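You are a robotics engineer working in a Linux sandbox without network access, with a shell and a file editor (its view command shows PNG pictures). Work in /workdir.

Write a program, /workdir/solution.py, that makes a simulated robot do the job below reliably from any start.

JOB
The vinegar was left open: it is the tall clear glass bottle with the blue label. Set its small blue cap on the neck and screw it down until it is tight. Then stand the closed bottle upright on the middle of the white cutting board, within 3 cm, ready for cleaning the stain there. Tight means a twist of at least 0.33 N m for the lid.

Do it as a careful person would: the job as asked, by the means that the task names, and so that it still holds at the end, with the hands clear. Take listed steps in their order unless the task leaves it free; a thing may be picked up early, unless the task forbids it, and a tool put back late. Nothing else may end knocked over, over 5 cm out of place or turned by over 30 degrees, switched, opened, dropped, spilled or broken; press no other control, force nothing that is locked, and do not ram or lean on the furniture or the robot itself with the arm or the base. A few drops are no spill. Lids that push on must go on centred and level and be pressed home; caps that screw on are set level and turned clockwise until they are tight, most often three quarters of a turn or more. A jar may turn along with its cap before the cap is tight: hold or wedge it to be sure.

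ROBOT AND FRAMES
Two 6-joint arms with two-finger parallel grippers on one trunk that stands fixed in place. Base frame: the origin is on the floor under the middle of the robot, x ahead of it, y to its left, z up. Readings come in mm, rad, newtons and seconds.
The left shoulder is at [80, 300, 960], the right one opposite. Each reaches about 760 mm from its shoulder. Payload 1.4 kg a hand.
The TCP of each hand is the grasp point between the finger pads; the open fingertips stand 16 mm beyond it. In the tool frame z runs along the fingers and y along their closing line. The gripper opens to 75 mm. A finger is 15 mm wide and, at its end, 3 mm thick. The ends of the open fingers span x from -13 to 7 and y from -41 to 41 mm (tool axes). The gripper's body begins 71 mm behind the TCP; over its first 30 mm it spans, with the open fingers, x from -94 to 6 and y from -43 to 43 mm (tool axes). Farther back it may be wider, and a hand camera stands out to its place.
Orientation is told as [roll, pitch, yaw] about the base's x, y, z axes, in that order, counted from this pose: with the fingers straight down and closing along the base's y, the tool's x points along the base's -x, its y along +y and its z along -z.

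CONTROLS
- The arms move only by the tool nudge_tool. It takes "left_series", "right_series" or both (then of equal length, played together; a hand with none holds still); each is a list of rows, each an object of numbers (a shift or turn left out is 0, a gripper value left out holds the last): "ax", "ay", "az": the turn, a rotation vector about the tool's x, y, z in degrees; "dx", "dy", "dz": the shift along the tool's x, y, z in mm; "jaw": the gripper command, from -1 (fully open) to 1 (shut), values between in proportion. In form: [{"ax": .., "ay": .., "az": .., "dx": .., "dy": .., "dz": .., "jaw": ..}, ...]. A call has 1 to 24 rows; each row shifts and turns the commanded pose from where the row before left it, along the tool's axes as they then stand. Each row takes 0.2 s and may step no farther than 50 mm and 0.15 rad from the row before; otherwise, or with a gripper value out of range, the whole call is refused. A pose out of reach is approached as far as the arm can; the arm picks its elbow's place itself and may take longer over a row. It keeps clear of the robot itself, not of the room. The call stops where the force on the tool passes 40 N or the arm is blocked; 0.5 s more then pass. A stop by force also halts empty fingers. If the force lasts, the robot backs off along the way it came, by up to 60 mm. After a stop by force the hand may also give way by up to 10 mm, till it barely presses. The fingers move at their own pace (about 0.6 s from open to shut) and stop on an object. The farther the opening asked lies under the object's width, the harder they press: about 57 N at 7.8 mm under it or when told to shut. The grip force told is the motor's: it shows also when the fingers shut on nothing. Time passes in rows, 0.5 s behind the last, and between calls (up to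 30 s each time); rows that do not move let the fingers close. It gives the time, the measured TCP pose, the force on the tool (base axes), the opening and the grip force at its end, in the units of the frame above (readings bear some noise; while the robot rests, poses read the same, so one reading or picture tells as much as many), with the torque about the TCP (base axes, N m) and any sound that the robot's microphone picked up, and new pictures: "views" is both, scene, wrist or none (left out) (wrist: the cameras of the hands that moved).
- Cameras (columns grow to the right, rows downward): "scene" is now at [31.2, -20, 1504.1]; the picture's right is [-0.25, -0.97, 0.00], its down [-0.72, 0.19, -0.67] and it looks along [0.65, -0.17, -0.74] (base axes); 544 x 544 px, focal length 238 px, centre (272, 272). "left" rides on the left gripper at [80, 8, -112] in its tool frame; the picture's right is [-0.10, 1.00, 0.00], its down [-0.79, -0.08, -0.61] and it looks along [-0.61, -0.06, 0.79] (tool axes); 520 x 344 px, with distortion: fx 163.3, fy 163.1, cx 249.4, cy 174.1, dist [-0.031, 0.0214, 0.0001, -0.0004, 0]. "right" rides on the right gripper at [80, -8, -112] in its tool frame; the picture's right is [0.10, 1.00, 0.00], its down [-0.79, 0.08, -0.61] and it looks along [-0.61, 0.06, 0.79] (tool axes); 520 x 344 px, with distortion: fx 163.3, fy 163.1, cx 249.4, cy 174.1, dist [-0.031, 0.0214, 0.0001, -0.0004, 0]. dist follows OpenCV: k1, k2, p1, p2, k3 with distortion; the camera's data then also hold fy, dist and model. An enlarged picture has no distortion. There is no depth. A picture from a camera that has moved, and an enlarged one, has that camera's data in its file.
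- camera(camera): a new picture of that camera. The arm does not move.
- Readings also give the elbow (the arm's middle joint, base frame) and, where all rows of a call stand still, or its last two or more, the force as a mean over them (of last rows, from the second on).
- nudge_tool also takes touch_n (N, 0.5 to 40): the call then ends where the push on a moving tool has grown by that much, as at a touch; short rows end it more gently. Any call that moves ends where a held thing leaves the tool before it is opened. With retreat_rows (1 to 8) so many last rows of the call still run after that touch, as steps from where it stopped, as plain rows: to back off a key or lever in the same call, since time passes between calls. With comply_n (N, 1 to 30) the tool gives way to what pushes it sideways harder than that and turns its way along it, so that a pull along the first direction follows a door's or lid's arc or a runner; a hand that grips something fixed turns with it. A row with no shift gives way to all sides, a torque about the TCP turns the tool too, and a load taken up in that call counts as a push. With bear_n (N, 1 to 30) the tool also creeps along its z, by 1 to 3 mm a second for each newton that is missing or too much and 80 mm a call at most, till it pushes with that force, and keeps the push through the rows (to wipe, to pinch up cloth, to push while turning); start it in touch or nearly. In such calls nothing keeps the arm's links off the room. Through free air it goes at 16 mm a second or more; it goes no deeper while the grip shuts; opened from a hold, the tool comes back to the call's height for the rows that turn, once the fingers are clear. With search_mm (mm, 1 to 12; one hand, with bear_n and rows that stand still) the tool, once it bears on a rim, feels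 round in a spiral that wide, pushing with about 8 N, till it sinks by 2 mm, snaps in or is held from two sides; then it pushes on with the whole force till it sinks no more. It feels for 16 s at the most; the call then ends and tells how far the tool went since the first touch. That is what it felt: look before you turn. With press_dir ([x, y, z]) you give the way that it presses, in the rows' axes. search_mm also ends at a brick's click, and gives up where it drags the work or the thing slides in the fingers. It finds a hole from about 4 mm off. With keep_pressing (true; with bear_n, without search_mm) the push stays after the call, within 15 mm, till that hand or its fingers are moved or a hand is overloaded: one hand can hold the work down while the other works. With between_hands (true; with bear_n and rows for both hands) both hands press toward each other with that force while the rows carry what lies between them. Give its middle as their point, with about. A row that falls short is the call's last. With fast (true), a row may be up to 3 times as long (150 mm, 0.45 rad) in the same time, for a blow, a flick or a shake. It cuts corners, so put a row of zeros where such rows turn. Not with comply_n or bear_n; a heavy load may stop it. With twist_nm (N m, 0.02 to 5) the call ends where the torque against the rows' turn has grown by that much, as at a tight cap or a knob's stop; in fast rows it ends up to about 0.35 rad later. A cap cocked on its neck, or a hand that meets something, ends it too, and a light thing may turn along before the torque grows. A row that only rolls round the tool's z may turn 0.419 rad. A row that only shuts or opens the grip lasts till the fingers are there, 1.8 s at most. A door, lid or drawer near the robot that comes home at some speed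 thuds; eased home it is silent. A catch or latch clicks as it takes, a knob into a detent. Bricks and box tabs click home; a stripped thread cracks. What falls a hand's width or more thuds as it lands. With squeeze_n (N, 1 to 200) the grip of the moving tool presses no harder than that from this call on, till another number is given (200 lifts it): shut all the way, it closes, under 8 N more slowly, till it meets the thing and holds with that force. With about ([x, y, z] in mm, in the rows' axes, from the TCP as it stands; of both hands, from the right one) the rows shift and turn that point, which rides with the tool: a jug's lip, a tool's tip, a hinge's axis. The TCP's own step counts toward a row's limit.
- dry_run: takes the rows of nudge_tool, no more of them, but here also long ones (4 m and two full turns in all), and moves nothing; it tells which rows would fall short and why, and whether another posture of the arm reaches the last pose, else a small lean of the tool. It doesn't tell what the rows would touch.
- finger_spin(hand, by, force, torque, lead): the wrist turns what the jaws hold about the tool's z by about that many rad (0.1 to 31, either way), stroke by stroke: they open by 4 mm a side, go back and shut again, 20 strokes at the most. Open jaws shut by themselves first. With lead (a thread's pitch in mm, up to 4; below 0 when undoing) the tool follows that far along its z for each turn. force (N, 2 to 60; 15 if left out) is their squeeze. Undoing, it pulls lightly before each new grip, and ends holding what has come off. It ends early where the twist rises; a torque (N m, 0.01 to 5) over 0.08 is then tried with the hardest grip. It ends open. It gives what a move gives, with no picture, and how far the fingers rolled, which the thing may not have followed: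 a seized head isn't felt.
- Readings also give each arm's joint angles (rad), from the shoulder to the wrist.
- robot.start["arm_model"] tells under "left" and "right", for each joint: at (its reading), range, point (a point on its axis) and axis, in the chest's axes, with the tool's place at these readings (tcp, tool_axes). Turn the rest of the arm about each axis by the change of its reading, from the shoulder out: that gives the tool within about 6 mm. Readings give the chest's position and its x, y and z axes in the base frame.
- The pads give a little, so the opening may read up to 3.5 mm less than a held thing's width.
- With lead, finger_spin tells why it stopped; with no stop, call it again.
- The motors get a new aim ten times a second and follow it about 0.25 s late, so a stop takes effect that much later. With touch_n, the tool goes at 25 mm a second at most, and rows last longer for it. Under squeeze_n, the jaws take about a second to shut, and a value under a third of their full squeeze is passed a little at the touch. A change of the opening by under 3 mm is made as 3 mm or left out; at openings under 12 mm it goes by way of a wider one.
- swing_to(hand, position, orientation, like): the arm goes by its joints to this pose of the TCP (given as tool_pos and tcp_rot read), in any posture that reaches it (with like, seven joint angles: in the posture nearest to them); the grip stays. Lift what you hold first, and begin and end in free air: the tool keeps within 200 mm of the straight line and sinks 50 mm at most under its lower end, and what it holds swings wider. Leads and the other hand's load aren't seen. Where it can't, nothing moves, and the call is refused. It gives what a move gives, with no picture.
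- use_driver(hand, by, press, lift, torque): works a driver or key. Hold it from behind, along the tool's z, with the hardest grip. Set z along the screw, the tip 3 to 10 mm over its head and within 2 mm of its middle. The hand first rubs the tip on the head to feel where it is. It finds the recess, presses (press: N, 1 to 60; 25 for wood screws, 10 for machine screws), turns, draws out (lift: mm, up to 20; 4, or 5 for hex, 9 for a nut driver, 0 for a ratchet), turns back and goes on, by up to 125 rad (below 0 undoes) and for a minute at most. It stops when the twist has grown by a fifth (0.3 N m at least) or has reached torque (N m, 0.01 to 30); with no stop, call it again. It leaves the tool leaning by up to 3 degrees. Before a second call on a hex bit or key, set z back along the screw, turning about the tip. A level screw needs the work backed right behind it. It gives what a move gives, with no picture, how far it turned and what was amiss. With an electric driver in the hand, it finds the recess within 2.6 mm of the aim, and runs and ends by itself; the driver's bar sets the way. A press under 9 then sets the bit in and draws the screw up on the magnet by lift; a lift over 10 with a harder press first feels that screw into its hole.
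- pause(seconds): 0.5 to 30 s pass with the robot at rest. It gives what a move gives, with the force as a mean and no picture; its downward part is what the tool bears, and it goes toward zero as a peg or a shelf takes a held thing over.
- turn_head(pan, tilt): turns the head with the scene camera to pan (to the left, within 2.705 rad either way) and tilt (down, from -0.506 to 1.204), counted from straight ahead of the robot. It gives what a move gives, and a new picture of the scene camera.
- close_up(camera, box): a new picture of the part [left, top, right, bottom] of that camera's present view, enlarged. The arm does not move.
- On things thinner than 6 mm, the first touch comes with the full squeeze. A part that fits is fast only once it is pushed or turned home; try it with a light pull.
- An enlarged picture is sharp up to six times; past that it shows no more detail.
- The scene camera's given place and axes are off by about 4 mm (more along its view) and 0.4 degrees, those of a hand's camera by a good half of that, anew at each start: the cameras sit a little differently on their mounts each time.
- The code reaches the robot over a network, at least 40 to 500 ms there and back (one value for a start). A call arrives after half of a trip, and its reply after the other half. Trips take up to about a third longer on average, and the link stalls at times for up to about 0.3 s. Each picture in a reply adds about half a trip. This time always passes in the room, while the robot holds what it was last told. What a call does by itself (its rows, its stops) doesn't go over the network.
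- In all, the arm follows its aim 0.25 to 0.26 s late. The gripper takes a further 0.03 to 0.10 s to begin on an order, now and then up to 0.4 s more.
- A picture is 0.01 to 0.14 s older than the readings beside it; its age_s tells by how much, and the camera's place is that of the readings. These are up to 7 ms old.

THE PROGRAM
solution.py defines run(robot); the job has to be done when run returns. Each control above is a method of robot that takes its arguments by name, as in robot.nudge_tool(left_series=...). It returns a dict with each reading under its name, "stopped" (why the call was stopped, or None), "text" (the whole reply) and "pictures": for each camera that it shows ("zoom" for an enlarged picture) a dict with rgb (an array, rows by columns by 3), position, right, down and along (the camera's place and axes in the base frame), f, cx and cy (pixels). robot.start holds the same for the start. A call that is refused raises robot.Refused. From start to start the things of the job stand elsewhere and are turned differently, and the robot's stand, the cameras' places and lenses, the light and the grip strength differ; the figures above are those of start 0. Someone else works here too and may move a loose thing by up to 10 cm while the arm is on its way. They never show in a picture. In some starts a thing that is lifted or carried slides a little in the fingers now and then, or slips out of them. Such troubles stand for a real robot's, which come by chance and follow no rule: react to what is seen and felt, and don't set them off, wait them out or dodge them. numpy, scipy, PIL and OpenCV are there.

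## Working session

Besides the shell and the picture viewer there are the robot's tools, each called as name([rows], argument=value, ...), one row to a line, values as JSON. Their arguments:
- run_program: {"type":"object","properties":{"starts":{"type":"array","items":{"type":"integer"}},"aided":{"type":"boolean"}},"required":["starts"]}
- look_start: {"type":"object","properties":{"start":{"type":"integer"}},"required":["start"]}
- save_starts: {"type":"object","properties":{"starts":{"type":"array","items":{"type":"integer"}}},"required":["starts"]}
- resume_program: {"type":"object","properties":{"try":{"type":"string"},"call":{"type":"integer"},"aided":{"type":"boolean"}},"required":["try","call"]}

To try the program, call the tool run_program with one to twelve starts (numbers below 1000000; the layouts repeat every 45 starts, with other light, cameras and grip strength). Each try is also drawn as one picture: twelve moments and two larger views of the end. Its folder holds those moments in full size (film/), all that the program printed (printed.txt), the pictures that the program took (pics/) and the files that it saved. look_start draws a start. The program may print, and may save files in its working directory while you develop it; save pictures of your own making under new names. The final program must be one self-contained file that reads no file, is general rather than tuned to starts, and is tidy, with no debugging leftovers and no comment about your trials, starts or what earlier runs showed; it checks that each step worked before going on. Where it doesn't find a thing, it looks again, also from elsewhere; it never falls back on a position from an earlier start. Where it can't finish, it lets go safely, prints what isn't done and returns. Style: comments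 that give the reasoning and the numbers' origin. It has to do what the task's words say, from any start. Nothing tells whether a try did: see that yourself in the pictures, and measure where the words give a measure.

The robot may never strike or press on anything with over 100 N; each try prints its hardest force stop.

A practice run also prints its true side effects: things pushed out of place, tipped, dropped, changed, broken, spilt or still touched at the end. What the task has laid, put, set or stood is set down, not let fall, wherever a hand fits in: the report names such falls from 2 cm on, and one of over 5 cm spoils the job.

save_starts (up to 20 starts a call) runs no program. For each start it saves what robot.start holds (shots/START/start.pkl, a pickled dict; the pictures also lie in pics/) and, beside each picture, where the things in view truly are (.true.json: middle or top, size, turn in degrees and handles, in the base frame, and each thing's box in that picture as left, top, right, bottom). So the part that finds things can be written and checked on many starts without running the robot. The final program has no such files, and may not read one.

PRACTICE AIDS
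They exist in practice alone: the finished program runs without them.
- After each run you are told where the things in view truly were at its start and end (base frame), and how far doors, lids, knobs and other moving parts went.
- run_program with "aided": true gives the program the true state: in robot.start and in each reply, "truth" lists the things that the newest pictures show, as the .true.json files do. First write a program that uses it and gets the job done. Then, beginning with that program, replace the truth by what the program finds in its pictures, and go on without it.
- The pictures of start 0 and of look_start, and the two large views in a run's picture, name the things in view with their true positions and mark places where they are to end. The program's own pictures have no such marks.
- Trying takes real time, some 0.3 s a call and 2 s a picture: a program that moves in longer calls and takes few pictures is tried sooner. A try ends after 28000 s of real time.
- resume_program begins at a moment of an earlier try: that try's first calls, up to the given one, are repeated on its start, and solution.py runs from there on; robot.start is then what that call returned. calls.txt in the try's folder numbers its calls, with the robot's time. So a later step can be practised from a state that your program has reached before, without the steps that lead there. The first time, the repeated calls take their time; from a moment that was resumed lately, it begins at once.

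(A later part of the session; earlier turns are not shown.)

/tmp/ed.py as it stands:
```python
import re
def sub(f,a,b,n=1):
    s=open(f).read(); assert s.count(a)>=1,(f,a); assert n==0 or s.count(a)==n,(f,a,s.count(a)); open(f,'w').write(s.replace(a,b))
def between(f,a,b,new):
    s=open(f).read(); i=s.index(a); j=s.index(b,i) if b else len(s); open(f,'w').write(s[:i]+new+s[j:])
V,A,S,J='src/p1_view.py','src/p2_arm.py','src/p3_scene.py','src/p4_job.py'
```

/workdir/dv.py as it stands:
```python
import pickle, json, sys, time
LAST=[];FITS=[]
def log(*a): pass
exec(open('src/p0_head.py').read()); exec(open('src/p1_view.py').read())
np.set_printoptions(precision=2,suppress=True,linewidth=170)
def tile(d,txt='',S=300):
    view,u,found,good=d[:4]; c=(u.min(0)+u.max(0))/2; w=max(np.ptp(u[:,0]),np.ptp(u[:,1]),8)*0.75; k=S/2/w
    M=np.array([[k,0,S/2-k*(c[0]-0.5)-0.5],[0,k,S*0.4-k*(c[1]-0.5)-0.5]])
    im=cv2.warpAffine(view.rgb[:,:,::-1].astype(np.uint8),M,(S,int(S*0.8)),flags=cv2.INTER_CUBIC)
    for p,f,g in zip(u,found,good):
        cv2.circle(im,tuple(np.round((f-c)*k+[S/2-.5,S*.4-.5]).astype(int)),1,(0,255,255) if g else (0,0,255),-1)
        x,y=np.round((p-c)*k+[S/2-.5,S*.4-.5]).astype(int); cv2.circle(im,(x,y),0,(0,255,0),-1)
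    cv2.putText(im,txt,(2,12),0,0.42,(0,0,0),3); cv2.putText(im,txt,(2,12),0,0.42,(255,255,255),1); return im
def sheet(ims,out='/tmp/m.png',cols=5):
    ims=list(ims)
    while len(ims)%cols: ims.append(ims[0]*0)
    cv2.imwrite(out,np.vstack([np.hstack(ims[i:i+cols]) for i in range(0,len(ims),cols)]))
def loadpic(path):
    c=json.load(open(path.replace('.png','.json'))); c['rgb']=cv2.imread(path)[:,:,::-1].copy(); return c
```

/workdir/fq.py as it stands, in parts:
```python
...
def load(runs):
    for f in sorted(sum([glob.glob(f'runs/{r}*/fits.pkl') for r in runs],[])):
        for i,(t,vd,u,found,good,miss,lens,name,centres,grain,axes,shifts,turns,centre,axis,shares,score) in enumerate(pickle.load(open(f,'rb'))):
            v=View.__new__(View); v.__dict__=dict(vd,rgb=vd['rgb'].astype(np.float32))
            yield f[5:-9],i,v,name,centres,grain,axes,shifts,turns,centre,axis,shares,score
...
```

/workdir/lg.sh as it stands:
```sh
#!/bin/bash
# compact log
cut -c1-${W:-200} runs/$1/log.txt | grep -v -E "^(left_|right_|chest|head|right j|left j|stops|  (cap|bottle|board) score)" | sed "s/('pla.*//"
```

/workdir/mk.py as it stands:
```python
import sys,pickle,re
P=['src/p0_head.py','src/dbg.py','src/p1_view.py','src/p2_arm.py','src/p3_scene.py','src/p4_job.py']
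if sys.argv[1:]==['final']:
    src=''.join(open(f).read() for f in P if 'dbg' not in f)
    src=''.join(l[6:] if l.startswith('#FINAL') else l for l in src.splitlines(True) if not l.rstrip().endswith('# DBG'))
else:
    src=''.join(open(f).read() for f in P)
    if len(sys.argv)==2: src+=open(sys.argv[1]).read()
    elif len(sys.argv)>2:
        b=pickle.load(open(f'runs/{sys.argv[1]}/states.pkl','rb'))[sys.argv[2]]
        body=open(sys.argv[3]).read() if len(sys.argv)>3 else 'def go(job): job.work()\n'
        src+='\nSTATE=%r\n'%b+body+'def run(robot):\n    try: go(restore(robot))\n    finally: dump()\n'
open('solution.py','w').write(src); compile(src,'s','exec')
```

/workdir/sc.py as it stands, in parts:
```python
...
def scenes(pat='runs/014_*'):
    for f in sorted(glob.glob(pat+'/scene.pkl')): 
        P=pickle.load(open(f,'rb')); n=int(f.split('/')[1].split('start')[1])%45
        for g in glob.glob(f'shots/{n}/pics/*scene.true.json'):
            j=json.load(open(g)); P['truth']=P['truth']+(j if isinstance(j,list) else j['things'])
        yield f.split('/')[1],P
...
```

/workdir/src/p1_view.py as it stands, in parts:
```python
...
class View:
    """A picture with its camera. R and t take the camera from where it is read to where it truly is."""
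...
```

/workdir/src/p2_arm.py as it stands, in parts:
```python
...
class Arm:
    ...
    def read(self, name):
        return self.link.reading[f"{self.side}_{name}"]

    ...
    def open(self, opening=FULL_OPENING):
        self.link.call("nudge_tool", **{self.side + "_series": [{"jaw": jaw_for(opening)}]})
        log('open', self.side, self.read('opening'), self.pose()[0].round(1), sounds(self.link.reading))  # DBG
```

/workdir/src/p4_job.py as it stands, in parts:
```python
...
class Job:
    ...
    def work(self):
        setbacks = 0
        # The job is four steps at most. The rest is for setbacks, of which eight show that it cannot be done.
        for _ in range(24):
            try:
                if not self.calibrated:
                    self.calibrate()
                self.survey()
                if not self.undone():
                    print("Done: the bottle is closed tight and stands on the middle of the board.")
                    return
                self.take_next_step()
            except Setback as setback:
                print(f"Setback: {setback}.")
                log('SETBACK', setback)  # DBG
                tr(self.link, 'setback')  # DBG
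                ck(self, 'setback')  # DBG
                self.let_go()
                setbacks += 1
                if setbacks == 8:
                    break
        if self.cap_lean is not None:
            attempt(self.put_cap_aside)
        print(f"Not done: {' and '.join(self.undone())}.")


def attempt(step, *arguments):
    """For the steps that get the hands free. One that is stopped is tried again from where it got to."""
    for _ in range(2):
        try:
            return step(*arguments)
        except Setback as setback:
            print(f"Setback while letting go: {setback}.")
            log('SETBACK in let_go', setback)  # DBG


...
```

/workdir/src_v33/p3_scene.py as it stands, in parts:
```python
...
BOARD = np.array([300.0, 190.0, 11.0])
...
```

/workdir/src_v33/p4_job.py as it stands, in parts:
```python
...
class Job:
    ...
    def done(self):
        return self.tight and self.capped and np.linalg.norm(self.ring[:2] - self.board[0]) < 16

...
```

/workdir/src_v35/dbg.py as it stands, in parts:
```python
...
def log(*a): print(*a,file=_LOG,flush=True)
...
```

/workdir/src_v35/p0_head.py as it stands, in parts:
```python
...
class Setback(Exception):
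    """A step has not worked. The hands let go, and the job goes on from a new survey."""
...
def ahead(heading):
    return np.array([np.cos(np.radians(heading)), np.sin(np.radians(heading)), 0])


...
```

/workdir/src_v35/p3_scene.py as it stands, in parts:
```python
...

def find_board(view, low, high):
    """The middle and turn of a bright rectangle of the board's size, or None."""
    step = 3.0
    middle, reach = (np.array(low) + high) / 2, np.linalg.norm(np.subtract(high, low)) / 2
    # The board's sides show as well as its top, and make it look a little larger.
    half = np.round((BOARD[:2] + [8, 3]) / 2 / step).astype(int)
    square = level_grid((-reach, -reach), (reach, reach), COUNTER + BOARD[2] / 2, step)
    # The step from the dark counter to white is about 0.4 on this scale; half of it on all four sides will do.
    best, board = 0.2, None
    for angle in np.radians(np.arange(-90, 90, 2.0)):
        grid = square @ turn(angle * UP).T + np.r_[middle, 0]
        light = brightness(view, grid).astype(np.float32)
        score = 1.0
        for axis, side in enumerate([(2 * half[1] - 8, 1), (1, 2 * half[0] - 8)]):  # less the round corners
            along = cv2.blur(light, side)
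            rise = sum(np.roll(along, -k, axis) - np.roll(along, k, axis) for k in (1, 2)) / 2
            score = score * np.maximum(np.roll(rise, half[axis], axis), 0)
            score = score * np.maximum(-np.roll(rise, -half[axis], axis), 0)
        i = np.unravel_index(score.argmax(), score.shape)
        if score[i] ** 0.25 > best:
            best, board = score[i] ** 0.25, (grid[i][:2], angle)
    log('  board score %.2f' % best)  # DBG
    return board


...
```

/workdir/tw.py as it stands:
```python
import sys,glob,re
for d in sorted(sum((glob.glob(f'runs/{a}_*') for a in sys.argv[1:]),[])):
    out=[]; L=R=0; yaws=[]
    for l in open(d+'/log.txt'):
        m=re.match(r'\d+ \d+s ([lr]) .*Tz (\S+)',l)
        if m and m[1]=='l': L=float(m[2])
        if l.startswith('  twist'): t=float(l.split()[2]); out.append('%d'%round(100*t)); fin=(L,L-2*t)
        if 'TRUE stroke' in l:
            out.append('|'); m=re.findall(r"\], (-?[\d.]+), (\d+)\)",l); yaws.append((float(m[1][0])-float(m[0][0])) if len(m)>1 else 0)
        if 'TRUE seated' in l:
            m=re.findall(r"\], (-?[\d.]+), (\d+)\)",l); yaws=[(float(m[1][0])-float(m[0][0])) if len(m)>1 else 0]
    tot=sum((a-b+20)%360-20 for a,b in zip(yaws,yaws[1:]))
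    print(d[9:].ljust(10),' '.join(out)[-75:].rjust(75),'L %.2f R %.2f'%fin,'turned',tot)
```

resume_program(try="035_start46", call=183, aided=true)

```text
start 46: the program ran to its end; ended at 325 s after 57 calls; force stops 0; side effects: none; picture: runs/036_start46/film.png
truly, at the start (base frame, mm): condiment bottle middle [546.0, 32.0, 966.0], turned -79.0 degrees; board top [588.0, -198.0, 861.0], turned -101.0 degrees; lid middle [570.0, 180.0, 859.0], turned -90.0 degrees; plastic board middle [588.0, -198.0, 855.0], turned -101.0 degrees; top drawer unit drawer middle [773.0, -340.0, 726.0], slid to 0.0 (shut 0.0, open 663.0)
truly, at the end (base frame, mm): condiment bottle middle [581.0, -201.0, 977.0], turned -112.0 degrees; board top [588.0, -198.0, 861.0], turned -101.0 degrees; lid middle [581.0, -201.0, 1089.0], turned -34.0 degrees
truly, parts that move: top drawer unit drawer slides from 0 (shut) to 663 (open) mm: 0 at the start, 0 to 0 on the way, 0 at the end; kettle switch turns from 0 (shut) to 14 (open) degrees: 0 at the start, 0 to 0 on the way, 0 at the end; right pot cupboard door turns from 0 (shut) to 108 (open) degrees: 0 at the start, 0 to 0 on the way, 0 at the end
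Setback: stopped (right hand): the held thing left the tool; the commanded pose is now the measured one.
Setback while letting go: stopped (right hand): the held thing left the tool; the commanded pose is now the measured one.
Done: the bottle is closed tight and stands on the middle of the board.
```

```bash
cd /workdir && W=150 ./lg.sh 036_start46 | grep -v -E "^cal|twist" | sed "s/ a \[[^]]*\]//; s/Tz [-0-9.]* //" | sed -n 10,75p
```

```text
  fit 1 screwed_cap [ 511.4     7.72 1077.76] [-0.6  -1.28  0.36] [0. 0.] 0.81 [1. 1. 1.]
195 273s r [470. -31. 937.] h44 l70 e [-1.   0.4 -0.8] ld 0.1 Fz 1.5 o 74.6   
196 276s r [514.  11. 938.] h45 l70 e [ 0.2  0.8 -0.4] ld 0.1 Fz 0.2 o 74.6   
grip right 63.7 52.1 [513.7  11.2 937.7] 
198 279s r [514.  11. 938.] h44 l70 e [ 0.1 -0.2  0.1] ld 0.1 Fz -0.9 o 63.7   
   TRUE took bottle ('con', [516.0, 4.0, 967.0], -87.0, 0) ('lid', [516.0, 4.0, 1078.0], -9.0, 0) 
200 280s r [511.   9. 942.] h45 l68 e [ -2.6  -2.  -11.2] ld 6.1 Fz -12.1 o 63.7   
201 282s r [513.  11. 952.] h44 l70 e [-0.5 -0.5 -1.2] ld 6.8 Fz -8.6 o 63.7   
202 282s r [513.  10. 972.] h44 l70 e [-0.7 -1.  -0.8] ld 6.8 Fz -11.5 o 63.7   
   TRUE lifted ('con', [515.0, 3.0, 997.0], -87.0, 1) ('lid', [516.0, 5.0, 1108.0], -9.0, 1) 
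204 284s r [526. -18. 981.] h41 l71 e [ 1.2 -0.8  8.4] ld 6.9 Fz -5.9 o 64.8   
STOP time_s: 284.7
stopped (right hand): the held thing left the tool; the commanded pose is now the measured one
SETBACK stopped (right hand): the held thing left the tool; the commanded pose is now the measured one
   TRUE setback ('con', [524.0, -23.0, 977.0], -95.0, 1) ('lid', [524.0, -21.0, 1088.0], -17.0, 1) 
== CK setback call 206
  carry on? [ 533.94   -9.22 1028.7 ] 43.0 17.82215594205411
STOP time_s: 287.8
stopped (right hand): the held thing left the tool; the commanded pose is now the measured one
SETBACK in let_go stopped (right hand): the held thing left the tool; the commanded pose is now the measured one
  carry on? [ 534.63   -5.39 1063.46] 27.8 21.714166236256375
210 290s r [ 534.   -5. 1067.] h42 l81 e [ -0.8   0.1 -11.4] ld 6.1 Fz -13.1 o 27.8   
211 291s r [ 534.   -6. 1079.] h42 l83 e [-0.6 -0.5  0.9] ld 6.7 Fz -7.3 o 27.8   
212 292s r [ 534.   -6. 1094.] h42 l83 e [-0.3 -0.5 -0.7] ld 6.6 Fz -10.8 o 27.8   
   TRUE lifted ('con', [522.0, -24.0, 1004.0], -96.0, 2) ('lid', [523.0, -20.0, 1115.0], -18.0, 2) 
214 293s r [ 544.  -37. 1094.] h39 l83 e [-0.4 -1.6 -0.4] ld 6.7 Fz -5.1 o 27.7   
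215 294s r [ 553.  -69. 1090.] h35 l82 e [-0.3 -2.8 -4.9] ld 6.7 Fz -6.1 o 27.7   
216 295s r [ 563.  -98. 1095.] h32 l83 e [ 0.3 -2.   0.2] ld 6.9 Fz -5.6 o 27.7   
217 296s r [ 572. -128. 1096.] h29 l83 e [ 0.5 -1.6  1.4] ld 6.9 Fz -8.7 o 27.7   
218 298s r [ 583. -158. 1091.] h25 l82 e [ 1.3 -0.7 -3.8] ld 6.8 Fz -11.4 o 27.7   
219 298s r [ 592. -189. 1091.] h22 l82 e [ 1.4 -1.6 -3.4] ld 7.0 Fz -11.5 o 27.5   
   TRUE carried ('con', [577.0, -201.0, 1003.0], -115.0, 2) ('lid', [578.0, -197.0, 1114.0], -37.0, 2) 
221 300s r [ 592. -186. 1080.] h22 l83 e [ 1.3  0.9 -2.9] ld 7.2 Fz -5.2 o 27.5   
222 301s r [ 592. -188. 1066.] h22 l82 e [ 1.5 -1.  -4.9] ld 7.2 Fz -5.3 o 27.5   
223 302s r [ 593. -187. 1066.] h22 l84 e [1.9 0.7 6.5] ld 7.2 Fz -1.5 o 27.5   
   TRUE lowered ('con', [580.0, -198.0, 978.0], -114.0, 1) ('lid', [577.0, -196.0, 1089.0], -36.0, 2) 
225 303s r [ 594. -187. 1065.] h22 l83 e [ 1.9 -0.7  1.3] ld 5.4 Fz -5.2 o 27.5   
226 304s r [ 593. -186. 1066.] h22 l83 e [0.4 0.1 1.5] ld 3.7 Fz -3.2 o 27.5   
227 305s r [ 593. -187. 1065.] h22 l83 e [ 0.8 -0.5  0.5] ld 1.9 Fz -4.4 o 27.5   
228 306s r [ 593. -187. 1064.] h22 l83 e [ 0.5 -0.4  0.1] ld 0.1 Fz -0.8 o 27.5   
229 308s r [ 593. -188. 1064.] h22 l83 e [ 0.4 -0.7 -0.3] ld 0.1 Fz 0.6 o 27.5   
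   TRUE set down ('con', [580.0, -199.0, 978.0], -113.0, 1) ('lid', [579.0, -197.0, 1089.0], -35.0, 1) 
open left 75.0 [319.6 399.7 981.9] 
232 311s l [319. 400. 979.] h10 l34 e [-0.6  0.3 -1. ] ld 0.3 Fz -1.4 o 75.0   
open right 74.6 [ 593.5 -187.4 1065. ] 
234 315s r [ 529. -215. 1075.] h21 l83 e [ 0.3 -1.3  1.6] ld 0.1 Fz 0.8 o 74.6   
235 317s r [ 463. -239. 1075.] h21 l84 e [-0.6 -0.1  1.5] ld 0.1 Fz 1.6 o 74.6   
236 320s r [ 267. -502.  978.] h-10 l35 e [-3.5 -1.6 -1.8] ld 0.1 Fz -2.6 o 74.6   
  ring_shape score 0.20
  closed_top_shape score 0.40
SURVEY edge 460.0 board [ 588.84 -189.31] ring [ 573.5 -190.5 1077. ] capped True cap None
   TRUE survey ('con', [581.0, -201.0, 977.0], -112.0, 0) ('lid', [581.0, -201.0, 1089.0], -34.0, 0)
```

```bash
cd /workdir && python3 - <<'E'
exec(open('/tmp/ed.py').read())
sub(J,'''    """For the steps that get the hands free. One that is stopped is tried again from where it got to."""
    for _ in range(2):''','''    """For the steps that get the hands free. One that is stopped is tried again from where it got to."""
    for _ in range(3):''')
E
cat > fz1.py <<'E'

import sys as _sys
def fuzz(link):
    if 'plan' not in FUZZ:
        rng=np.random.default_rng(int(np.asarray(link.robot.start['pictures']['scene']['rgb']).sum())); FUZZ['rng']=rng
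        opts={'seat_cap':16,'stroke':36,'regrip':16,'pick_cap':12,'take_bottle':22,'carry':16,'check_cap_home':3}
        names=rng.choice(list(opts),3,replace=False,p=np.array([3,3,2,2,1,2,1])/14)
        FUZZ['plan']={str(n):int(rng.integers(1,opts[n]+1)) for n in names}; FUZZ['edge']=True; log('FUZZ',FUZZ['plan'])
        FUZZ['moves']=[str(x) for x in rng.choice(['ring','cap','none'],1)]
    f=_sys._getframe(); st=[]
    while f: st.append(f.f_code.co_name); f=f.f_back
    if 'let_go' in st or 'tr' in st: return
    for n in list(FUZZ['plan']):
        if n in st:
            FUZZ['plan'][n]-=1
            if FUZZ['plan'][n]==0:
                del FUZZ['plan'][n]; raise Setback('FUZZ in '+'<'.join(st[2:6]))
_survey=Job.survey
def survey(self):
    _survey(self)
    if FUZZ.get('moves'):
        m=FUZZ['moves'].pop(); rng=FUZZ['rng']; d=rng.uniform(30,80)*ahead(rng.uniform(0,360))
        if m!='none': setattr(self,m,getattr(self,m)+d); log('FUZZ moved',m,d)
Job.survey=survey
E
python3 mk.py fz1.py; cat ev2.sh
```

```text
#!/bin/bash
# one line per run + setbacks
for d in "$@"; do for f in runs/$d*/; do echo "$(basename $f): $(grep -E '^(== CK|  seated|  closed|  span)' $f/log.txt | sed -E 's/== CK //; s/ call [0-9]+//; s/fetch \[.*\]/fetch/; s/^  //; s/(\.[0-9])[0-9]+/\1/g; s/ +/ /g; s/^seated$//' | tr '\n' ' ')"; grep -E "^SETBACK|TRUE setback|MISS|thud|crack|click" $f/log.txt | sed "s/('pla.*//" | cut -c1-150 | sed 's/^/     /'; done; done
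```

run_program(starts=[47,49,50,51,52,53,54,55,57,58], aided=true)

```text
start 47: the program ran to its end; ended at 403 s after 275 calls; force stops 0; side effects: none; picture: runs/037_start47/film.png
truly, at the start (base frame, mm): condiment bottle middle [600.0, 72.0, 966.0], turned -57.0 degrees; board top [626.0, -203.0, 861.0], turned 108.0 degrees; plastic board middle [626.0, -203.0, 855.0], turned 108.0 degrees; lid middle [620.0, 180.0, 859.0], turned -90.0 degrees
truly, at the end (base frame, mm): condiment bottle middle [622.0, -205.0, 977.0], turned -84.0 degrees; board top [626.0, -203.0, 861.0], turned 108.0 degrees
truly, parts that move: top drawer unit drawer slides from 0 (shut) to 663 (open) mm: 0 at the start, 0 to 0 on the way, 0 at the end; kettle switch turns from 0 (shut) to 14 (open) degrees: 0 at the start, 0 to 0 on the way, 0 at the end; right pot cupboard door turns from 0 (shut) to 108 (open) degrees: 0 at the start, 0 to 0 on the way, 0 at the end
Setback: FUZZ in look<pick_cap<close<take_next_step.
Setback: FUZZ in send<follow<sweep<seat_cap.
Setback: stopped (right hand): the held thing left the tool; the commanded pose is now the measured one.
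Done: the bottle is closed tight and stands on the middle of the board.

start 49: the program ran to its end; ended at 491 s after 329 calls; force stops 0; side effects: none; picture: runs/037_start49/film.png
truly, at the start (base frame, mm): condiment bottle middle [540.0, 31.0, 966.0], turned 73.0 degrees; board top [567.0, -228.0, 861.0], turned -101.0 degrees; plastic board middle [567.0, -228.0, 855.0], turned -101.0 degrees; lid middle [570.0, 130.0, 859.0], turned -90.0 degrees; top drawer unit drawer middle [773.0, -390.0, 726.0], slid to 0.0 (shut 0.0, open 663.0); left pot cupboard door middle [489.0, 359.0, 460.0], turned to 0.0 degrees (shut 0.0, open 108.0)
truly, at the end (base frame, mm): condiment bottle middle [571.0, -225.0, 977.0], turned 41.0 degrees; board top [567.0, -228.0, 861.0], turned -101.0 degrees; plastic board middle [567.0, -228.0, 855.0], turned -101.0 degrees; lid middle [571.0, -225.0, 1089.0], turned -27.0 degrees
truly, parts that move: top drawer unit drawer slides from 0 (shut) to 663 (open) mm: 0 at the start, 0 to 0 on the way, 0 at the end; left pot cupboard door turns from 0 (shut) to 108 (open) degrees: 0 at the start, 0 to 0 on the way, 0 at the end; kettle switch turns from 0 (shut) to 14 (open) degrees: 0 at the start, 0 to 0 on the way, 0 at the end; right pot cupboard door turns from 0 (shut) to 108 (open) degrees: 0 at the start, 0 to 0 on the way, 0 at the end
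Setback: stopped (left hand): the held thing left the tool; the commanded pose is now the measured one.
Setback: FUZZ in send<follow<move<pick_cap.
Setback: FUZZ in send<follow<stroke<close.
Setback: FUZZ in enlarge<enlarge<measure<check_cap_home.
Done: the bottle is closed tight and stands on the middle of the board.

start 50: the program ran to its end; ended at 645 s after 404 calls; force stops 0; side effects: none; picture: runs/037_start50/film.png
truly, at the start (base frame, mm): condiment bottle middle [666.0, 70.0, 966.0], turned -1.0 degrees; board top [682.0, -170.0, 861.0], turned -96.0 degrees; lid middle [670.0, 180.0, 859.0], turned -90.0 degrees; plastic board middle [682.0, -170.0, 855.0], turned -96.0 degrees
truly, at the end (base frame, mm): condiment bottle middle [688.0, -167.0, 977.0], turned -27.0 degrees; board top [682.0, -170.0, 861.0], turned -96.0 degrees
truly, parts that move: kettle switch turns from 0 (shut) to 14 (open) degrees: 0 at the start, 0 to 0 on the way, 0 at the end; right pot cupboard door turns from 0 (shut) to 108 (open) degrees: 0 at the start, 0 to 0 on the way, 0 at the end; top drawer unit drawer slides from 0 (shut) to 663 (open) mm: 0 at the start, 0 to 0 on the way, 0 at the end; second drawer unit drawer slides from 0 (shut) to 663 (open) mm: 0 at the start, 0 to 0 on the way, 0 at the end
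Setback: there is no free place for the bottle within reach of both hands.
Setback: stopped (left hand): the held thing left the tool; the commanded pose is now the measured one.
Setback: FUZZ in send<heave<bring<carry.
Setback: FUZZ in enlarge<enlarge<sight_held_cap<seat_cap.
Setback: FUZZ in enlarge<enlarge<measure<check_cap_home.
Done: the bottle is closed tight and stands on the middle of the board.

start 51: the program ran to its end; ended at 434 s after 298 calls; force stops 0; side effects: none; picture: runs/037_start51/film.png
truly, at the start (base frame, mm): condiment bottle middle [520.0, 38.0, 966.0], turned -81.0 degrees; board top [590.0, -180.0, 861.0], turned -90.0 degrees; lid middle [570.0, 180.0, 859.0], turned -90.0 degrees; plastic board middle [590.0, -180.0, 855.0], turned -90.0 degrees; top drawer unit drawer middle [773.0, -340.0, 726.0], slid to 0.0 (shut 0.0, open 663.0); left pot cupboard door middle [489.0, 409.0, 460.0], turned to 0.0 degrees (shut 0.0, open 108.0)
truly, at the end (base frame, mm): condiment bottle middle [593.0, -180.0, 977.0], turned -107.0 degrees; board top [590.0, -180.0, 861.0], turned -90.0 degrees
truly, parts that move: top drawer unit drawer slides from 0 (shut) to 663 (open) mm: 0 at the start, 0 to 0 on the way, 0 at the end; left pot cupboard door turns from 0 (shut) to 108 (open) degrees: 0 at the start, 0 to 0 on the way, 0 at the end; kettle switch turns from 0 (shut) to 14 (open) degrees: 0 at the start, 0 to 0 on the way, 0 at the end; right pot cupboard door turns from 0 (shut) to 108 (open) degrees: 0 at the start, 0 to 0 on the way, 0 at the end; second drawer unit drawer slides from 0 (shut) to 663 (open) mm: 0 at the start, 0 to 0 on the way, 0 at the end
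Setback: the hand's camera does not show the bottle.
Setback: FUZZ in send<follow<move<pick_cap.
Setback: FUZZ in send<follow<sweep<seat_cap.
Setback: FUZZ in send<follow<stroke<close.
Done: the bottle is closed tight and stands on the middle of the board.

start 52: the program ran to its end; ended at 509 s after 378 calls; force stops 0; side effects: none; picture: runs/037_start52/film.png
truly, at the start (base frame, mm): condiment bottle middle [675.0, 30.0, 966.0], turned 140.0 degrees; board top [640.0, -180.0, 861.0], turned -90.0 degrees; lid middle [620.0, 180.0, 859.0], turned -90.0 degrees; plastic board middle [640.0, -180.0, 855.0], turned -90.0 degrees
truly, at the end (base frame, mm): condiment bottle middle [643.0, -179.0, 977.0], turned 96.0 degrees; board top [640.0, -180.0, 861.0], turned -90.0 degrees
truly, parts that move: kettle switch turns from 0 (shut) to 14 (open) degrees: 0 at the start, 0 to 0 on the way, 0 at the end; right pot cupboard door turns from 0 (shut) to 108 (open) degrees: 0 at the start, 0 to 0 on the way, 0 at the end; left pot cupboard door turns from 0 (shut) to 108 (open) degrees: 0 at the start, 0 to 0 on the way, 0 at the end; top drawer unit drawer slides from 0 (shut) to 663 (open) mm: 0 at the start, 0 to 0 on the way, 0 at the end; second drawer unit drawer slides from 0 (shut) to 663 (open) mm: 0 at the start, 0 to 0 on the way, 0 at the end
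Setback: stopped (left hand): the held thing left the tool; the commanded pose is now the measured one.
Setback: stopped (left hand): the held thing left the tool; the commanded pose is now the measured one.
Setback: FUZZ in send<heave<bring<carry.
Setback: FUZZ in look<regrip<close<take_next_step.
Done: the bottle is closed tight and stands on the middle of the board.

start 53: the program ran to its end; ended at 418 s after 310 calls; force stops 0; side effects: none; picture: runs/037_start53/film.png
truly, at the start (base frame, mm): condiment bottle middle [692.0, 127.0, 966.0], turned -19.0 degrees; board top [605.0, -254.0, 861.0], turned -102.0 degrees; plastic board middle [605.0, -254.0, 855.0], turned -102.0 degrees; lid middle [620.0, 180.0, 859.0], turned -90.0 degrees
truly, at the end (base frame, mm): condiment bottle middle [608.0, -251.0, 977.0], turned -61.0 degrees; board top [605.0, -254.0, 861.0], turned -102.0 degrees; plastic board middle [605.0, -254.0, 855.0], turned -102.0 degrees; lid middle [608.0, -251.0, 1089.0], turned -32.0 degrees
truly, parts that move: kettle switch turns from 0 (shut) to 14 (open) degrees: 0 at the start, 0 to 0 on the way, 0 at the end; top drawer unit drawer slides from 0 (shut) to 663 (open) mm: 0 at the start, 0 to 0 on the way, 0 at the end; right pot cupboard door turns from 0 (shut) to 108 (open) degrees: 0 at the start, 0 to 0 on the way, 0 at the end; second drawer unit drawer slides from 0 (shut) to 663 (open) mm: 0 at the start, 0 to 0 on the way, 0 at the end
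Setback: FUZZ in send<follow<move<place.
Setback: FUZZ in grip<grip_cap<regrip<close.
Setback: FUZZ in open<stroke<close<take_next_step.
Done: the bottle is closed tight and stands on the middle of the board.

start 54: the program ran to its end; ended at 375 s after 303 calls; force stops 0; side effects: none; picture: runs/037_start54/film.png
truly, at the start (base frame, mm): condiment bottle middle [699.0, 90.0, 966.0], turned -79.0 degrees; board top [657.0, -203.0, 861.0], turned 99.0 degrees; lid middle [620.0, 180.0, 859.0], turned -90.0 degrees; plastic board middle [657.0, -203.0, 855.0], turned 99.0 degrees
truly, at the end (base frame, mm): condiment bottle middle [663.0, -206.0, 977.0], turned -111.0 degrees; board top [657.0, -203.0, 861.0], turned 99.0 degrees
truly, parts that move: kettle switch turns from 0 (shut) to 14 (open) degrees: 0 at the start, 0 to 0 on the way, 0 at the end; right pot cupboard door turns from 0 (shut) to 108 (open) degrees: 0 at the start, 0 to 0 on the way, 0 at the end; top drawer unit drawer slides from 0 (shut) to 663 (open) mm: 0 at the start, 0 to 0 on the way, 0 at the end; second drawer unit drawer slides from 0 (shut) to 663 (open) mm: 0 at the start, 0 to 0 on the way, 0 at the end
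Setback: FUZZ in send<heave<bring<carry.
Setback: FUZZ in send<follow<sweep<seat_cap.
Setback: FUZZ in send<follow<stroke<close.
Done: the bottle is closed tight and stands on the middle of the board.

start 55: the program ran to its end; ended at 377 s after 300 calls; force stops 0; side effects: none; picture: runs/037_start55/film.png
truly, at the start (base frame, mm): condiment bottle middle [659.0, 157.0, 966.0], turned -36.0 degrees; board top [590.0, -180.0, 861.0], turned -90.0 degrees; lid middle [570.0, 180.0, 859.0], turned -90.0 degrees; plastic board middle [590.0, -180.0, 855.0], turned -90.0 degrees; top drawer unit drawer middle [773.0, -340.0, 726.0], slid to 0.0 (shut 0.0, open 663.0); left pot cupboard door middle [489.0, 409.0, 460.0], turned to 0.0 degrees (shut 0.0, open 108.0)
truly, at the end (base frame, mm): condiment bottle middle [597.0, -179.0, 977.0], turned -68.0 degrees; board top [590.0, -180.0, 861.0], turned -90.0 degrees
truly, parts that move: top drawer unit drawer slides from 0 (shut) to 663 (open) mm: 0 at the start, 0 to 0 on the way, 0 at the end; left pot cupboard door turns from 0 (shut) to 108 (open) degrees: 0 at the start, 0 to 0 on the way, 0 at the end; kettle switch turns from 0 (shut) to 14 (open) degrees: 0 at the start, 0 to 0 on the way, 0 at the end; right pot cupboard door turns from 0 (shut) to 108 (open) degrees: 0 at the start, 0 to 0 on the way, 0 at the end; second drawer unit drawer slides from 0 (shut) to 663 (open) mm: 0 at the start, 0 to 0 on the way, 0 at the end
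Setback: the hand's camera does not show the bottle.
Setback: FUZZ in send<follow<move<seat_cap.
Setback: FUZZ in look<regrip<close<take_next_step.
Done: the bottle is closed tight and stands on the middle of the board.

start 57: the program ran to its end; ended at 406 s after 331 calls; force stops 0; side effects: none; picture: runs/037_start57/film.png
truly, at the start (base frame, mm): condiment bottle middle [713.0, 36.0, 966.0], turned -173.0 degrees; board top [625.0, -252.0, 861.0], turned 78.0 degrees; plastic board middle [625.0, -252.0, 855.0], turned 78.0 degrees; lid middle [620.0, 130.0, 859.0], turned -90.0 degrees
truly, at the end (base frame, mm): condiment bottle middle [632.0, -249.0, 977.0], turned 154.0 degrees; board top [625.0, -252.0, 861.0], turned 78.0 degrees; plastic board middle [625.0, -252.0, 855.0], turned 78.0 degrees
truly, parts that move: kettle switch turns from 0 (shut) to 14 (open) degrees: 0 at the start, 0 to 0 on the way, 0 at the end; right pot cupboard door turns from 0 (shut) to 108 (open) degrees: 0 at the start, 0 to 0 on the way, 0 at the end; top drawer unit drawer slides from 0 (shut) to 663 (open) mm: 0 at the start, 0 to 0 on the way, 0 at the end; second drawer unit drawer slides from 0 (shut) to 663 (open) mm: 0 at the start, 0 to 0 on the way, 0 at the end
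Setback: the hand's camera does not show the cap.
Setback: FUZZ in send<follow<stroke<close.
Setback: FUZZ in enlarge<enlarge<measure<check_cap_home.
Done: the bottle is closed tight and stands on the middle of the board.

start 58: the program ran to its end; ended at 509 s after 380 calls; force stops 0; side effects: none; picture: runs/037_start58/film.png
truly, at the start (base frame, mm): condiment bottle middle [667.0, 35.0, 966.0], turned -13.0 degrees; plastic board middle [551.0, -287.0, 855.0], turned 100.0 degrees; lid middle [570.0, 180.0, 859.0], turned -90.0 degrees; top drawer unit drawer middle [773.0, -340.0, 726.0], slid to 0.0 (shut 0.0, open 663.0)
truly, at the end (base frame, mm): condiment bottle middle [557.0, -294.0, 977.0], turned -48.0 degrees; board top [551.0, -287.0, 861.0], turned 100.0 degrees; lid middle [557.0, -294.0, 1088.0], turned -43.0 degrees; plastic board middle [551.0, -287.0, 855.0], turned 100.0 degrees
truly, parts that move: top drawer unit drawer slides from 0 (shut) to 663 (open) mm: 0 at the start, 0 to 0 on the way, 0 at the end; kettle switch turns from 0 (shut) to 14 (open) degrees: 0 at the start, 0 to 0 on the way, 0 at the end; right pot cupboard door turns from 0 (shut) to 108 (open) degrees: 0 at the start, 0 to 0 on the way, 0 at the end; second drawer unit drawer slides from 0 (shut) to 663 (open) mm: 0 at the start, 0 to 0 on the way, 0 at the end
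Setback: FUZZ in send<follow<sweep<seat_cap.
Setback: FUZZ in send<follow<stroke<close.
Setback: FUZZ in look<check_cap_home<close<take_next_step.
Done: the bottle is closed tight and stands on the middle of the board.
```

```bash
cd /workdir; for f in runs/037*/; do echo "$(basename $f): $(grep -E '^(== CK|  seated|  closed|  carry on|SETBACK)' $f/log.txt | sed -E 's/== CK //; s/ call [0-9]+//; s/fetch \[.*\]/fetch/; s/^  //; s/(\.[0-9])[0-9]+/\1/g; s/ +/ /g; s/^seated$//; s/^setback$//; s/SETBACK (.{22}).*/[\1]/' | tr '\n' ' ')"; done; python3 tw.py 037 | cut -c1-220 | head -40
```

```text
037_start47: close pick [FUZZ in look<pick_cap<]  close pick [FUZZ in send<follow<sw]  close seated? 15.1 0.3  closed? 11.4 1.7 closed_top_shape score 0.5 deliver [stopped (right hand): ]  carry on? [ 612.5 79.2 1053.8] 27.4 125.0 closed_top_shape score 0.3 
037_start49: fetch [stopped (left hand): t]  carry on? [ 562.6 23.6 1137.5] 0.0 98.2 close pick [FUZZ in send<follow<mo]  close seated? 15.0 1.2  [FUZZ in send<follow<st]  closed_top_shape score 0.5 close  [FUZZ in enlarge<enlarg]  closed_top_shape score 0.5 close  closed? 11.0 1.6 closed_top_shape score 0.5 deliver closed_top_shape score 0.3 
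037_start50: [there is no free place]  fetch [stopped (left hand): t]  carry on? [ 664.3 79.9 1171.9] 0.0 90.4 fetch [FUZZ in send<heave<bri]  carry on? [ 667.3 75.4 1067.0] 25.5 86.3 fetch close pick [FUZZ in enlarge<enlarg]  close seated? 14.5 1.0  [FUZZ in enlarge<enlarg]  closed_top_shape score 0.6 close  closed? 11.0 2.4 closed_top_shape score 0.6 deliver closed_top_shape score 0.3 
037_start51: close [the hand's camera does]  close pick [FUZZ in send<follow<mo]  close [FUZZ in send<follow<sw]  close seated? 14.8 0.2  [FUZZ in send<follow<st]  closed_top_shape score 0.5 close  closed? 11.7 1.1 closed_top_shape score 0.5 deliver closed_top_shape score 0.2 
037_start52: pick fetch [stopped (left hand): t]  carry on? [ 637.1 50.0 1164.0] 0.0 83.5 fetch [stopped (left hand): t]  carry on? [ 627.1 57.5 1166.5] 0.0 91.0 fetch [FUZZ in send<heave<bri]  carry on? [ 641.0 45.3 1045.8] 27.5 78.8 close pick seated? 14.9 0.6  [FUZZ in look<regrip<cl]  closed_top_shape score 0.5 close  closed? 11.4 0.9 closed_top_shape score 0.6 deliver closed_top_shape score 0.3 
037_start53: fetch close [FUZZ in send<follow<mo]  close pick seated? 14.9 0.4  [FUZZ in grip<grip_cap<]  closed_top_shape score 0.5 close  [FUZZ in open<stroke<cl]  closed_top_shape score 0.5 close  closed? 11.7 1.0 closed_top_shape score 0.5 deliver closed_top_shape score 0.4 
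037_start54: fetch [FUZZ in send<heave<bri]  carry on? [ 703.8 91.2 1060.8] 27.6 135.5 close pick [FUZZ in send<follow<sw]  close seated? 14.8 0.5  [FUZZ in send<follow<st]  closed_top_shape score 0.5 close  closed? 11.6 1.1 closed_top_shape score 0.5 deliver closed_top_shape score 0.3 
037_start55: fetch [the hand's camera does]  fetch close pick [FUZZ in send<follow<mo]  close seated? 14.7 0.4  [FUZZ in look<regrip<cl]  closed_top_shape score 0.5 close  closed? 11.5 1.4 closed_top_shape score 0.5 deliver closed_top_shape score 0.3 
037_start57: pick [the hand's camera does]  fetch close pick seated? 14.6 1.1  [FUZZ in send<follow<st]  closed_top_shape score 0.5 close  [FUZZ in enlarge<enlarg]  closed_top_shape score 0.5 close  closed? 11.3 1.6 closed_top_shape score 0.5 deliver closed_top_shape score 0.3 
037_start58: fetch fetch close pick [FUZZ in send<follow<sw]  close seated? 14.7 0.3  [FUZZ in send<follow<st]  closed_top_shape score 0.5 close  [FUZZ in look<check_cap]  closed_top_shape score 0.5 close  closed? 11.4 0.9 closed_top_shape score 0.5 deliver closed_top_shape score 0.4 
start47     | 5 2 11 9 4 4 -2 | 15 4 13 12 7 9 7 | 6 7 10 8 1 23 28 29 33 45 | 52 65 | L 0.71 R -0.59 turned 267.0
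start49     10 14 9 | 6 4 5 10 8 7 3 7 4 8 12 4 5 | 1 4 4 4 1 4 3 | 20 44 64 | 52 64 | L 0.66 R -0.62 turned 269.0
start50    -3 | 7 6 7 6 7 4 15 | 0 6 7 3 6 7 8 | 7 6 7 3 5 9 7 | 11 30 42 60 | 56 72 | L 0.78 R -0.66 turned 270.0
start51     4 4 2 5 -1 | 4 5 3 5 4 3 11 | 6 2 6 2 0 4 1 | 3 8 4 1 4 21 36 | 34 52 64 | L 0.71 R -0.57 turned 265.0
start52        4 1 2 3 5 | 5 10 6 3 3 7 11 | 4 4 5 6 7 4 4 | 7 6 7 4 7 16 34 | 51 68 | L 0.76 R -0.60 turned 265.0
start53        6 3 1 6 4 | 6 5 2 7 0 7 8 | 5 9 7 10 5 4 7 | 5 5 4 5 4 11 26 42 56 62 | L 0.68 R -0.56 turned 264.0
start54     0 2 7 3 | 9 7 7 13 2 0 3 | 9 8 8 8 1 -2 8 4 4 10 5 5 15 | 32 46 58 57 62 | L 0.66 R -0.58 turned 266.0
start55        4 3 4 4 1 | 6 6 6 9 6 6 6 | 12 6 7 10 1 6 4 | 7 3 6 10 1 8 29 | 51 71 | L 0.74 R -0.68 turned 266.0
start57    1 -1 -1 | 3 1 4 9 3 0 2 | 3 5 13 10 6 1 7 | 6 3 3 8 4 18 39 51 64 | 36 64 | L 0.67 R -0.61 turned 266.0
start58     | 10 7 6 17 15 7 12 | 8 11 7 5 -2 6 5 7 7 -4 8 7 | 7 30 46 48 65 | 53 85 | L 0.92 R -0.78 turned 270.0
```

```bash
cd /workdir && python3 - <<'E'
exec(open('/tmp/ed.py').read())
sub(J,'''        # The job is four steps at most. The rest is for setbacks, of which eight show that it cannot be done.
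        for _ in range(24):''','''        # The job is five steps at most. The rest is for setbacks, of which twelve show that it cannot be done.
        for _ in range(30):''')
sub(J,'if setbacks == 8:','if setbacks == 12:')
E
echo "NOHEAD=True" > nh.py; python3 mk.py nh.py
```

```text
(no output)
```

run_program(starts=[59,60,61], aided=true)

```text
start 59: the program ran to its end; ended at 412 s after 280 calls; force stops 0; side effects: none; picture: runs/038_start59/film.png
truly, at the start (base frame, mm): condiment bottle middle [719.0, 34.0, 966.0], turned -21.0 degrees; board top [608.0, -230.0, 861.0], turned 75.0 degrees; plastic board middle [608.0, -230.0, 855.0], turned 75.0 degrees; lid middle [620.0, 130.0, 859.0], turned -90.0 degrees
truly, at the end (base frame, mm): condiment bottle middle [614.0, -220.0, 977.0], turned -50.0 degrees; board top [608.0, -230.0, 861.0], turned 75.0 degrees; plastic board middle [608.0, -230.0, 855.0], turned 75.0 degrees
truly, parts that move: kettle switch turns from 0 (shut) to 14 (open) degrees: 0 at the start, 0 to 0 on the way, 0 at the end; right pot cupboard door turns from 0 (shut) to 108 (open) degrees: 0 at the start, 0 to 0 on the way, 0 at the end; left pot cupboard door turns from 0 (shut) to 108 (open) degrees: 0 at the start, 0 to 0 on the way, 0 at the end; top drawer unit drawer slides from 0 (shut) to 663 (open) mm: 0 at the start, 0 to 0 on the way, 0 at the end
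Done: the bottle is closed tight and stands on the middle of the board.

start 60: the program ran to its end; ended at 271 s after 192 calls; force stops 0; side effects: none; picture: runs/038_start60/film.png
truly, at the start (base frame, mm): condiment bottle middle [534.0, 102.0, 966.0], turned -79.0 degrees; board top [605.0, -138.0, 861.0], turned 93.0 degrees; lid middle [570.0, 180.0, 859.0], turned -90.0 degrees; plastic board middle [605.0, -138.0, 855.0], turned 93.0 degrees; top drawer unit drawer middle [773.0, -340.0, 726.0], slid to 0.0 (shut 0.0, open 663.0); left pot cupboard door middle [489.0, 409.0, 460.0], turned to 0.0 degrees (shut 0.0, open 108.0)
truly, at the end (base frame, mm): condiment bottle middle [534.0, 102.0, 966.0], turned -79.0 degrees; board top [605.0, -138.0, 861.0], turned 93.0 degrees; lid middle [570.0, 180.0, 859.0], turned -90.0 degrees
truly, parts that move: top drawer unit drawer slides from 0 (shut) to 663 (open) mm: 0 at the start, 0 to 0 on the way, 0 at the end; left pot cupboard door turns from 0 (shut) to 108 (open) degrees: 0 at the start, 0 to 0 on the way, 0 at the end
Setback: the board is not to be seen.
Setback: the board is not to be seen.
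Setback: the board is not to be seen.
Setback: the board is not to be seen.
Setback: the board is not to be seen.
Setback: the board is not to be seen.
Setback: the board is not to be seen.
Setback: the board is not to be seen.
Setback: the board is not to be seen.
Setback: the board is not to be seen.
Setback: the board is not to be seen.
Setback: the board is not to be seen.
Not done: the cap is not screwed tight on the bottle and the bottle does not stand on the middle of the board.

start 61: the program ran to its end; ended at 288 s after 235 calls; force stops 0; side effects: none; picture: runs/038_start61/film.png
truly, at the start (base frame, mm): condiment bottle middle [710.0, 73.0, 966.0], turned 101.0 degrees; board top [668.0, -190.0, 861.0], turned -95.0 degrees; lid middle [620.0, 130.0, 859.0], turned -90.0 degrees; plastic board middle [668.0, -190.0, 855.0], turned -95.0 degrees
truly, at the end (base frame, mm): condiment bottle middle [591.0, 30.0, 966.0], turned 93.0 degrees; board top [668.0, -190.0, 861.0], turned -95.0 degrees; lid middle [620.0, 130.0, 859.0], turned -90.0 degrees
truly, parts that move: kettle switch turns from 0 (shut) to 14 (open) degrees: 0 at the start, 0 to 0 on the way, 0 at the end
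Setback: the cap is not to be seen.
Setback: the cap is not to be seen.
Setback: the cap is not to be seen.
Setback: the cap is not to be seen.
Setback: the cap is not to be seen.
Setback: the cap is not to be seen.
Setback: the cap is not to be seen.
Setback: the cap is not to be seen.
Setback: the cap is not to be seen.
Setback: the cap is not to be seen.
Setback: the cap is not to be seen.
Setback: the cap is not to be seen.
Not done: the cap is not screwed tight on the bottle and the bottle does not stand on the middle of the board.
```

```bash
cd /workdir && grep -E "score" runs/038_start60/log.txt | head -4; grep -E "score|SURVEY" runs/038_start61/log.txt | head -16 | cut -c1-150; python3 - <<'E'
import pickle,cv2,numpy as np
rows=[]
for r,sel in (('038_start60',range(4)),('038_start61',range(-4,0))):
    S=pickle.load(open(f'runs/{r}/scenes.pkl','rb'))
    rows.append(np.hstack([cv2.resize(S[i][1]['rgb'][:,:,::-1],(390,258),interpolation=cv2.INTER_AREA)[::-1,::-1] for i in sel]))
cv2.imwrite('/tmp/m.png',np.vstack(rows))
E
```

```text
  board score 0.20
  board score 0.20
  board score 0.20
  board score 0.20
  board score 0.25
  ring_shape score 0.18
  cap_shape score 0.69
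SURVEY edge 518.0 board [ 668.43 -197.72] ring [ 702.    76.5 1066. ] capped False cap [616.5 130.  858.8]
  board score 0.20
  board score 0.24
  ring_shape score 0.41
  cap_shape score 0.20
  board score 0.20
  board score 0.24
  ring_shape score 0.43
  cap_shape score 0.20
  board score 0.20
  board score 0.24
  ring_shape score 0.42
  cap_shape score 0.21
```

View /tmp/m.png

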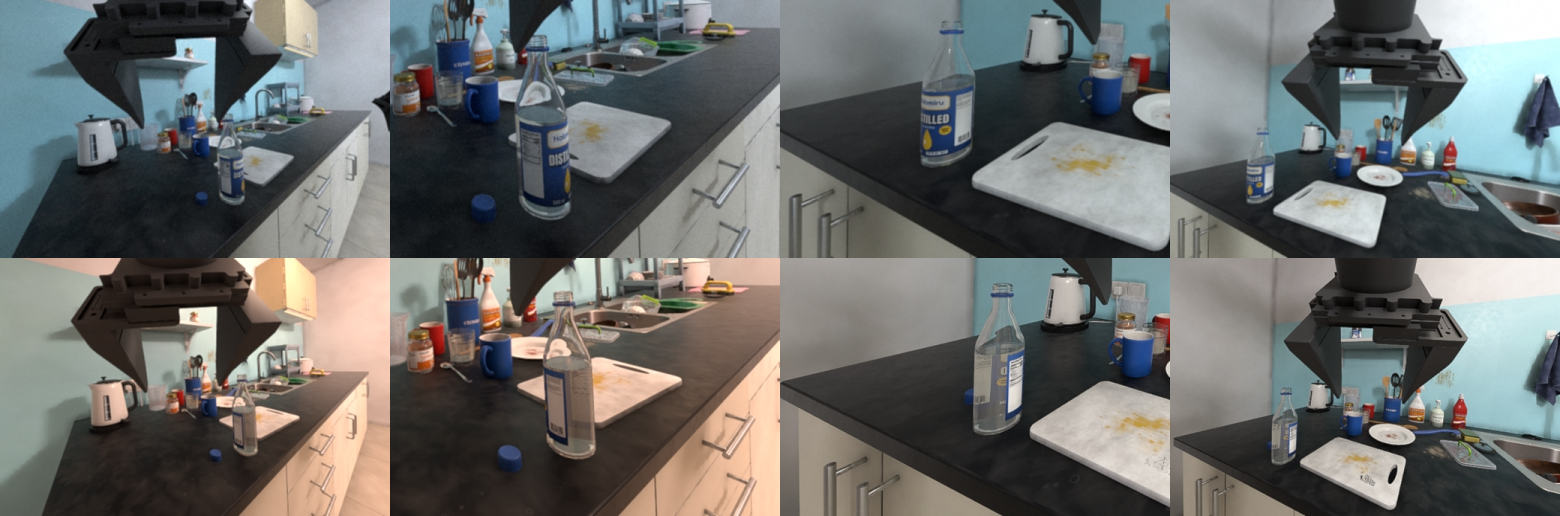

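```bash
cd /workdir && cat > bq.py <<'E'
from dv import *
import dv
FOUND=[]
src=open('src/p3_scene.py').read()
src=src.replace('def find_board(view, low, high):','def find_board(view, low, high, dz=0):').replace('COUNTER + BOARD[2] / 2, step)','COUNTER + BOARD[2] / 2 + dz, step)').replace('best, board = 0.2, None','best, board = 0.0, None').replace('    return board\n','    return best, board\n')
exec(src)
for r,edge,true in (('038_start59',510,(608,-230)),('038_start60',460,(605,-138)),('038_start61',510,(668,-190))):
    S=pickle.load(open(f'runs/{r}/scenes.pkl','rb'))
    for i in (1,3,len(S)-1):
        vd=S[i][1]; v=View.__new__(View); v.__dict__=dict(vd,rgb=vd['rgb'].astype(np.float32))
        t=time.time()
        res=[find_board(v,(edge-20,-600),(edge+340,120),dz) for dz in (-12,-6,0,6,12)]
        print(r,i,'L' if v.eye[1]>0 else 'R',' '.join('%.2f(%.0f)'%(s,np.linalg.norm(b[0]-true)) for s,b in res),'%.1f'%((time.time()-t)/5))
E
python3 bq.py
```

```text
038_start59 1 L 0.18(383) 0.19(32) 0.23(18) 0.19(3) 0.14(22) 0.9
038_start59 3 L 0.16(41) 0.23(26) 0.22(12) 0.17(10) 0.14(27) 0.8
038_start59 15 R 0.15(24) 0.20(14) 0.27(8) 0.25(5) 0.16(7) 0.7
038_start60 1 L 0.12(435) 0.12(341) 0.15(344) 0.16(337) 0.14(22) 0.8
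038_start60 3 R 0.12(316) 0.13(305) 0.17(9) 0.27(14) 0.34(20) 0.7
038_start60 47 R 0.12(311) 0.13(322) 0.19(9) 0.30(16) 0.34(22) 0.7
038_start61 1 L 0.14(19) 0.18(22) 0.26(8) 0.26(9) 0.21(24) 0.7
038_start61 3 L 0.11(414) 0.11(418) 0.15(9) 0.16(14) 0.13(24) 0.7
038_start61 49 R 0.14(43) 0.14(20) 0.24(13) 0.35(5) 0.35(6) 0.6
```

```bash
cd /workdir && sed -i "s/^exec(src)/src=src.replace('    step = 3.0\\\\n','    step, dz = dz, 0\\\\n'); exec(src)/; s/(-12,-6,0,6,12)/(3.,4.5,6.,8.)/" bq.py && python3 bq.py
```

```text
038_start59 1 L 0.23(18) 0.28(15) 0.30(19) 0.33(14) 0.4
038_start59 3 L 0.22(12) 0.27(9) 0.33(9) 0.35(13) 0.4
038_start59 15 R 0.27(8) 0.32(7) 0.36(8) 0.37(12) 0.4
038_start60 1 L 0.15(344) 0.17(343) 0.20(347) 0.20(340) 0.4
038_start60 3 R 0.17(9) 0.33(9) 0.30(12) 0.39(7) 0.4
038_start60 47 R 0.19(9) 0.36(11) 0.32(9) 0.42(10) 0.4
038_start61 1 L 0.26(8) 0.34(7) 0.35(8) 0.37(12) 0.4
038_start61 3 L 0.15(9) 0.20(8) 0.18(10) 0.20(320) 0.4
038_start61 49 R 0.24(13) 0.40(13) 0.38(13) 0.45(13) 0.3
```

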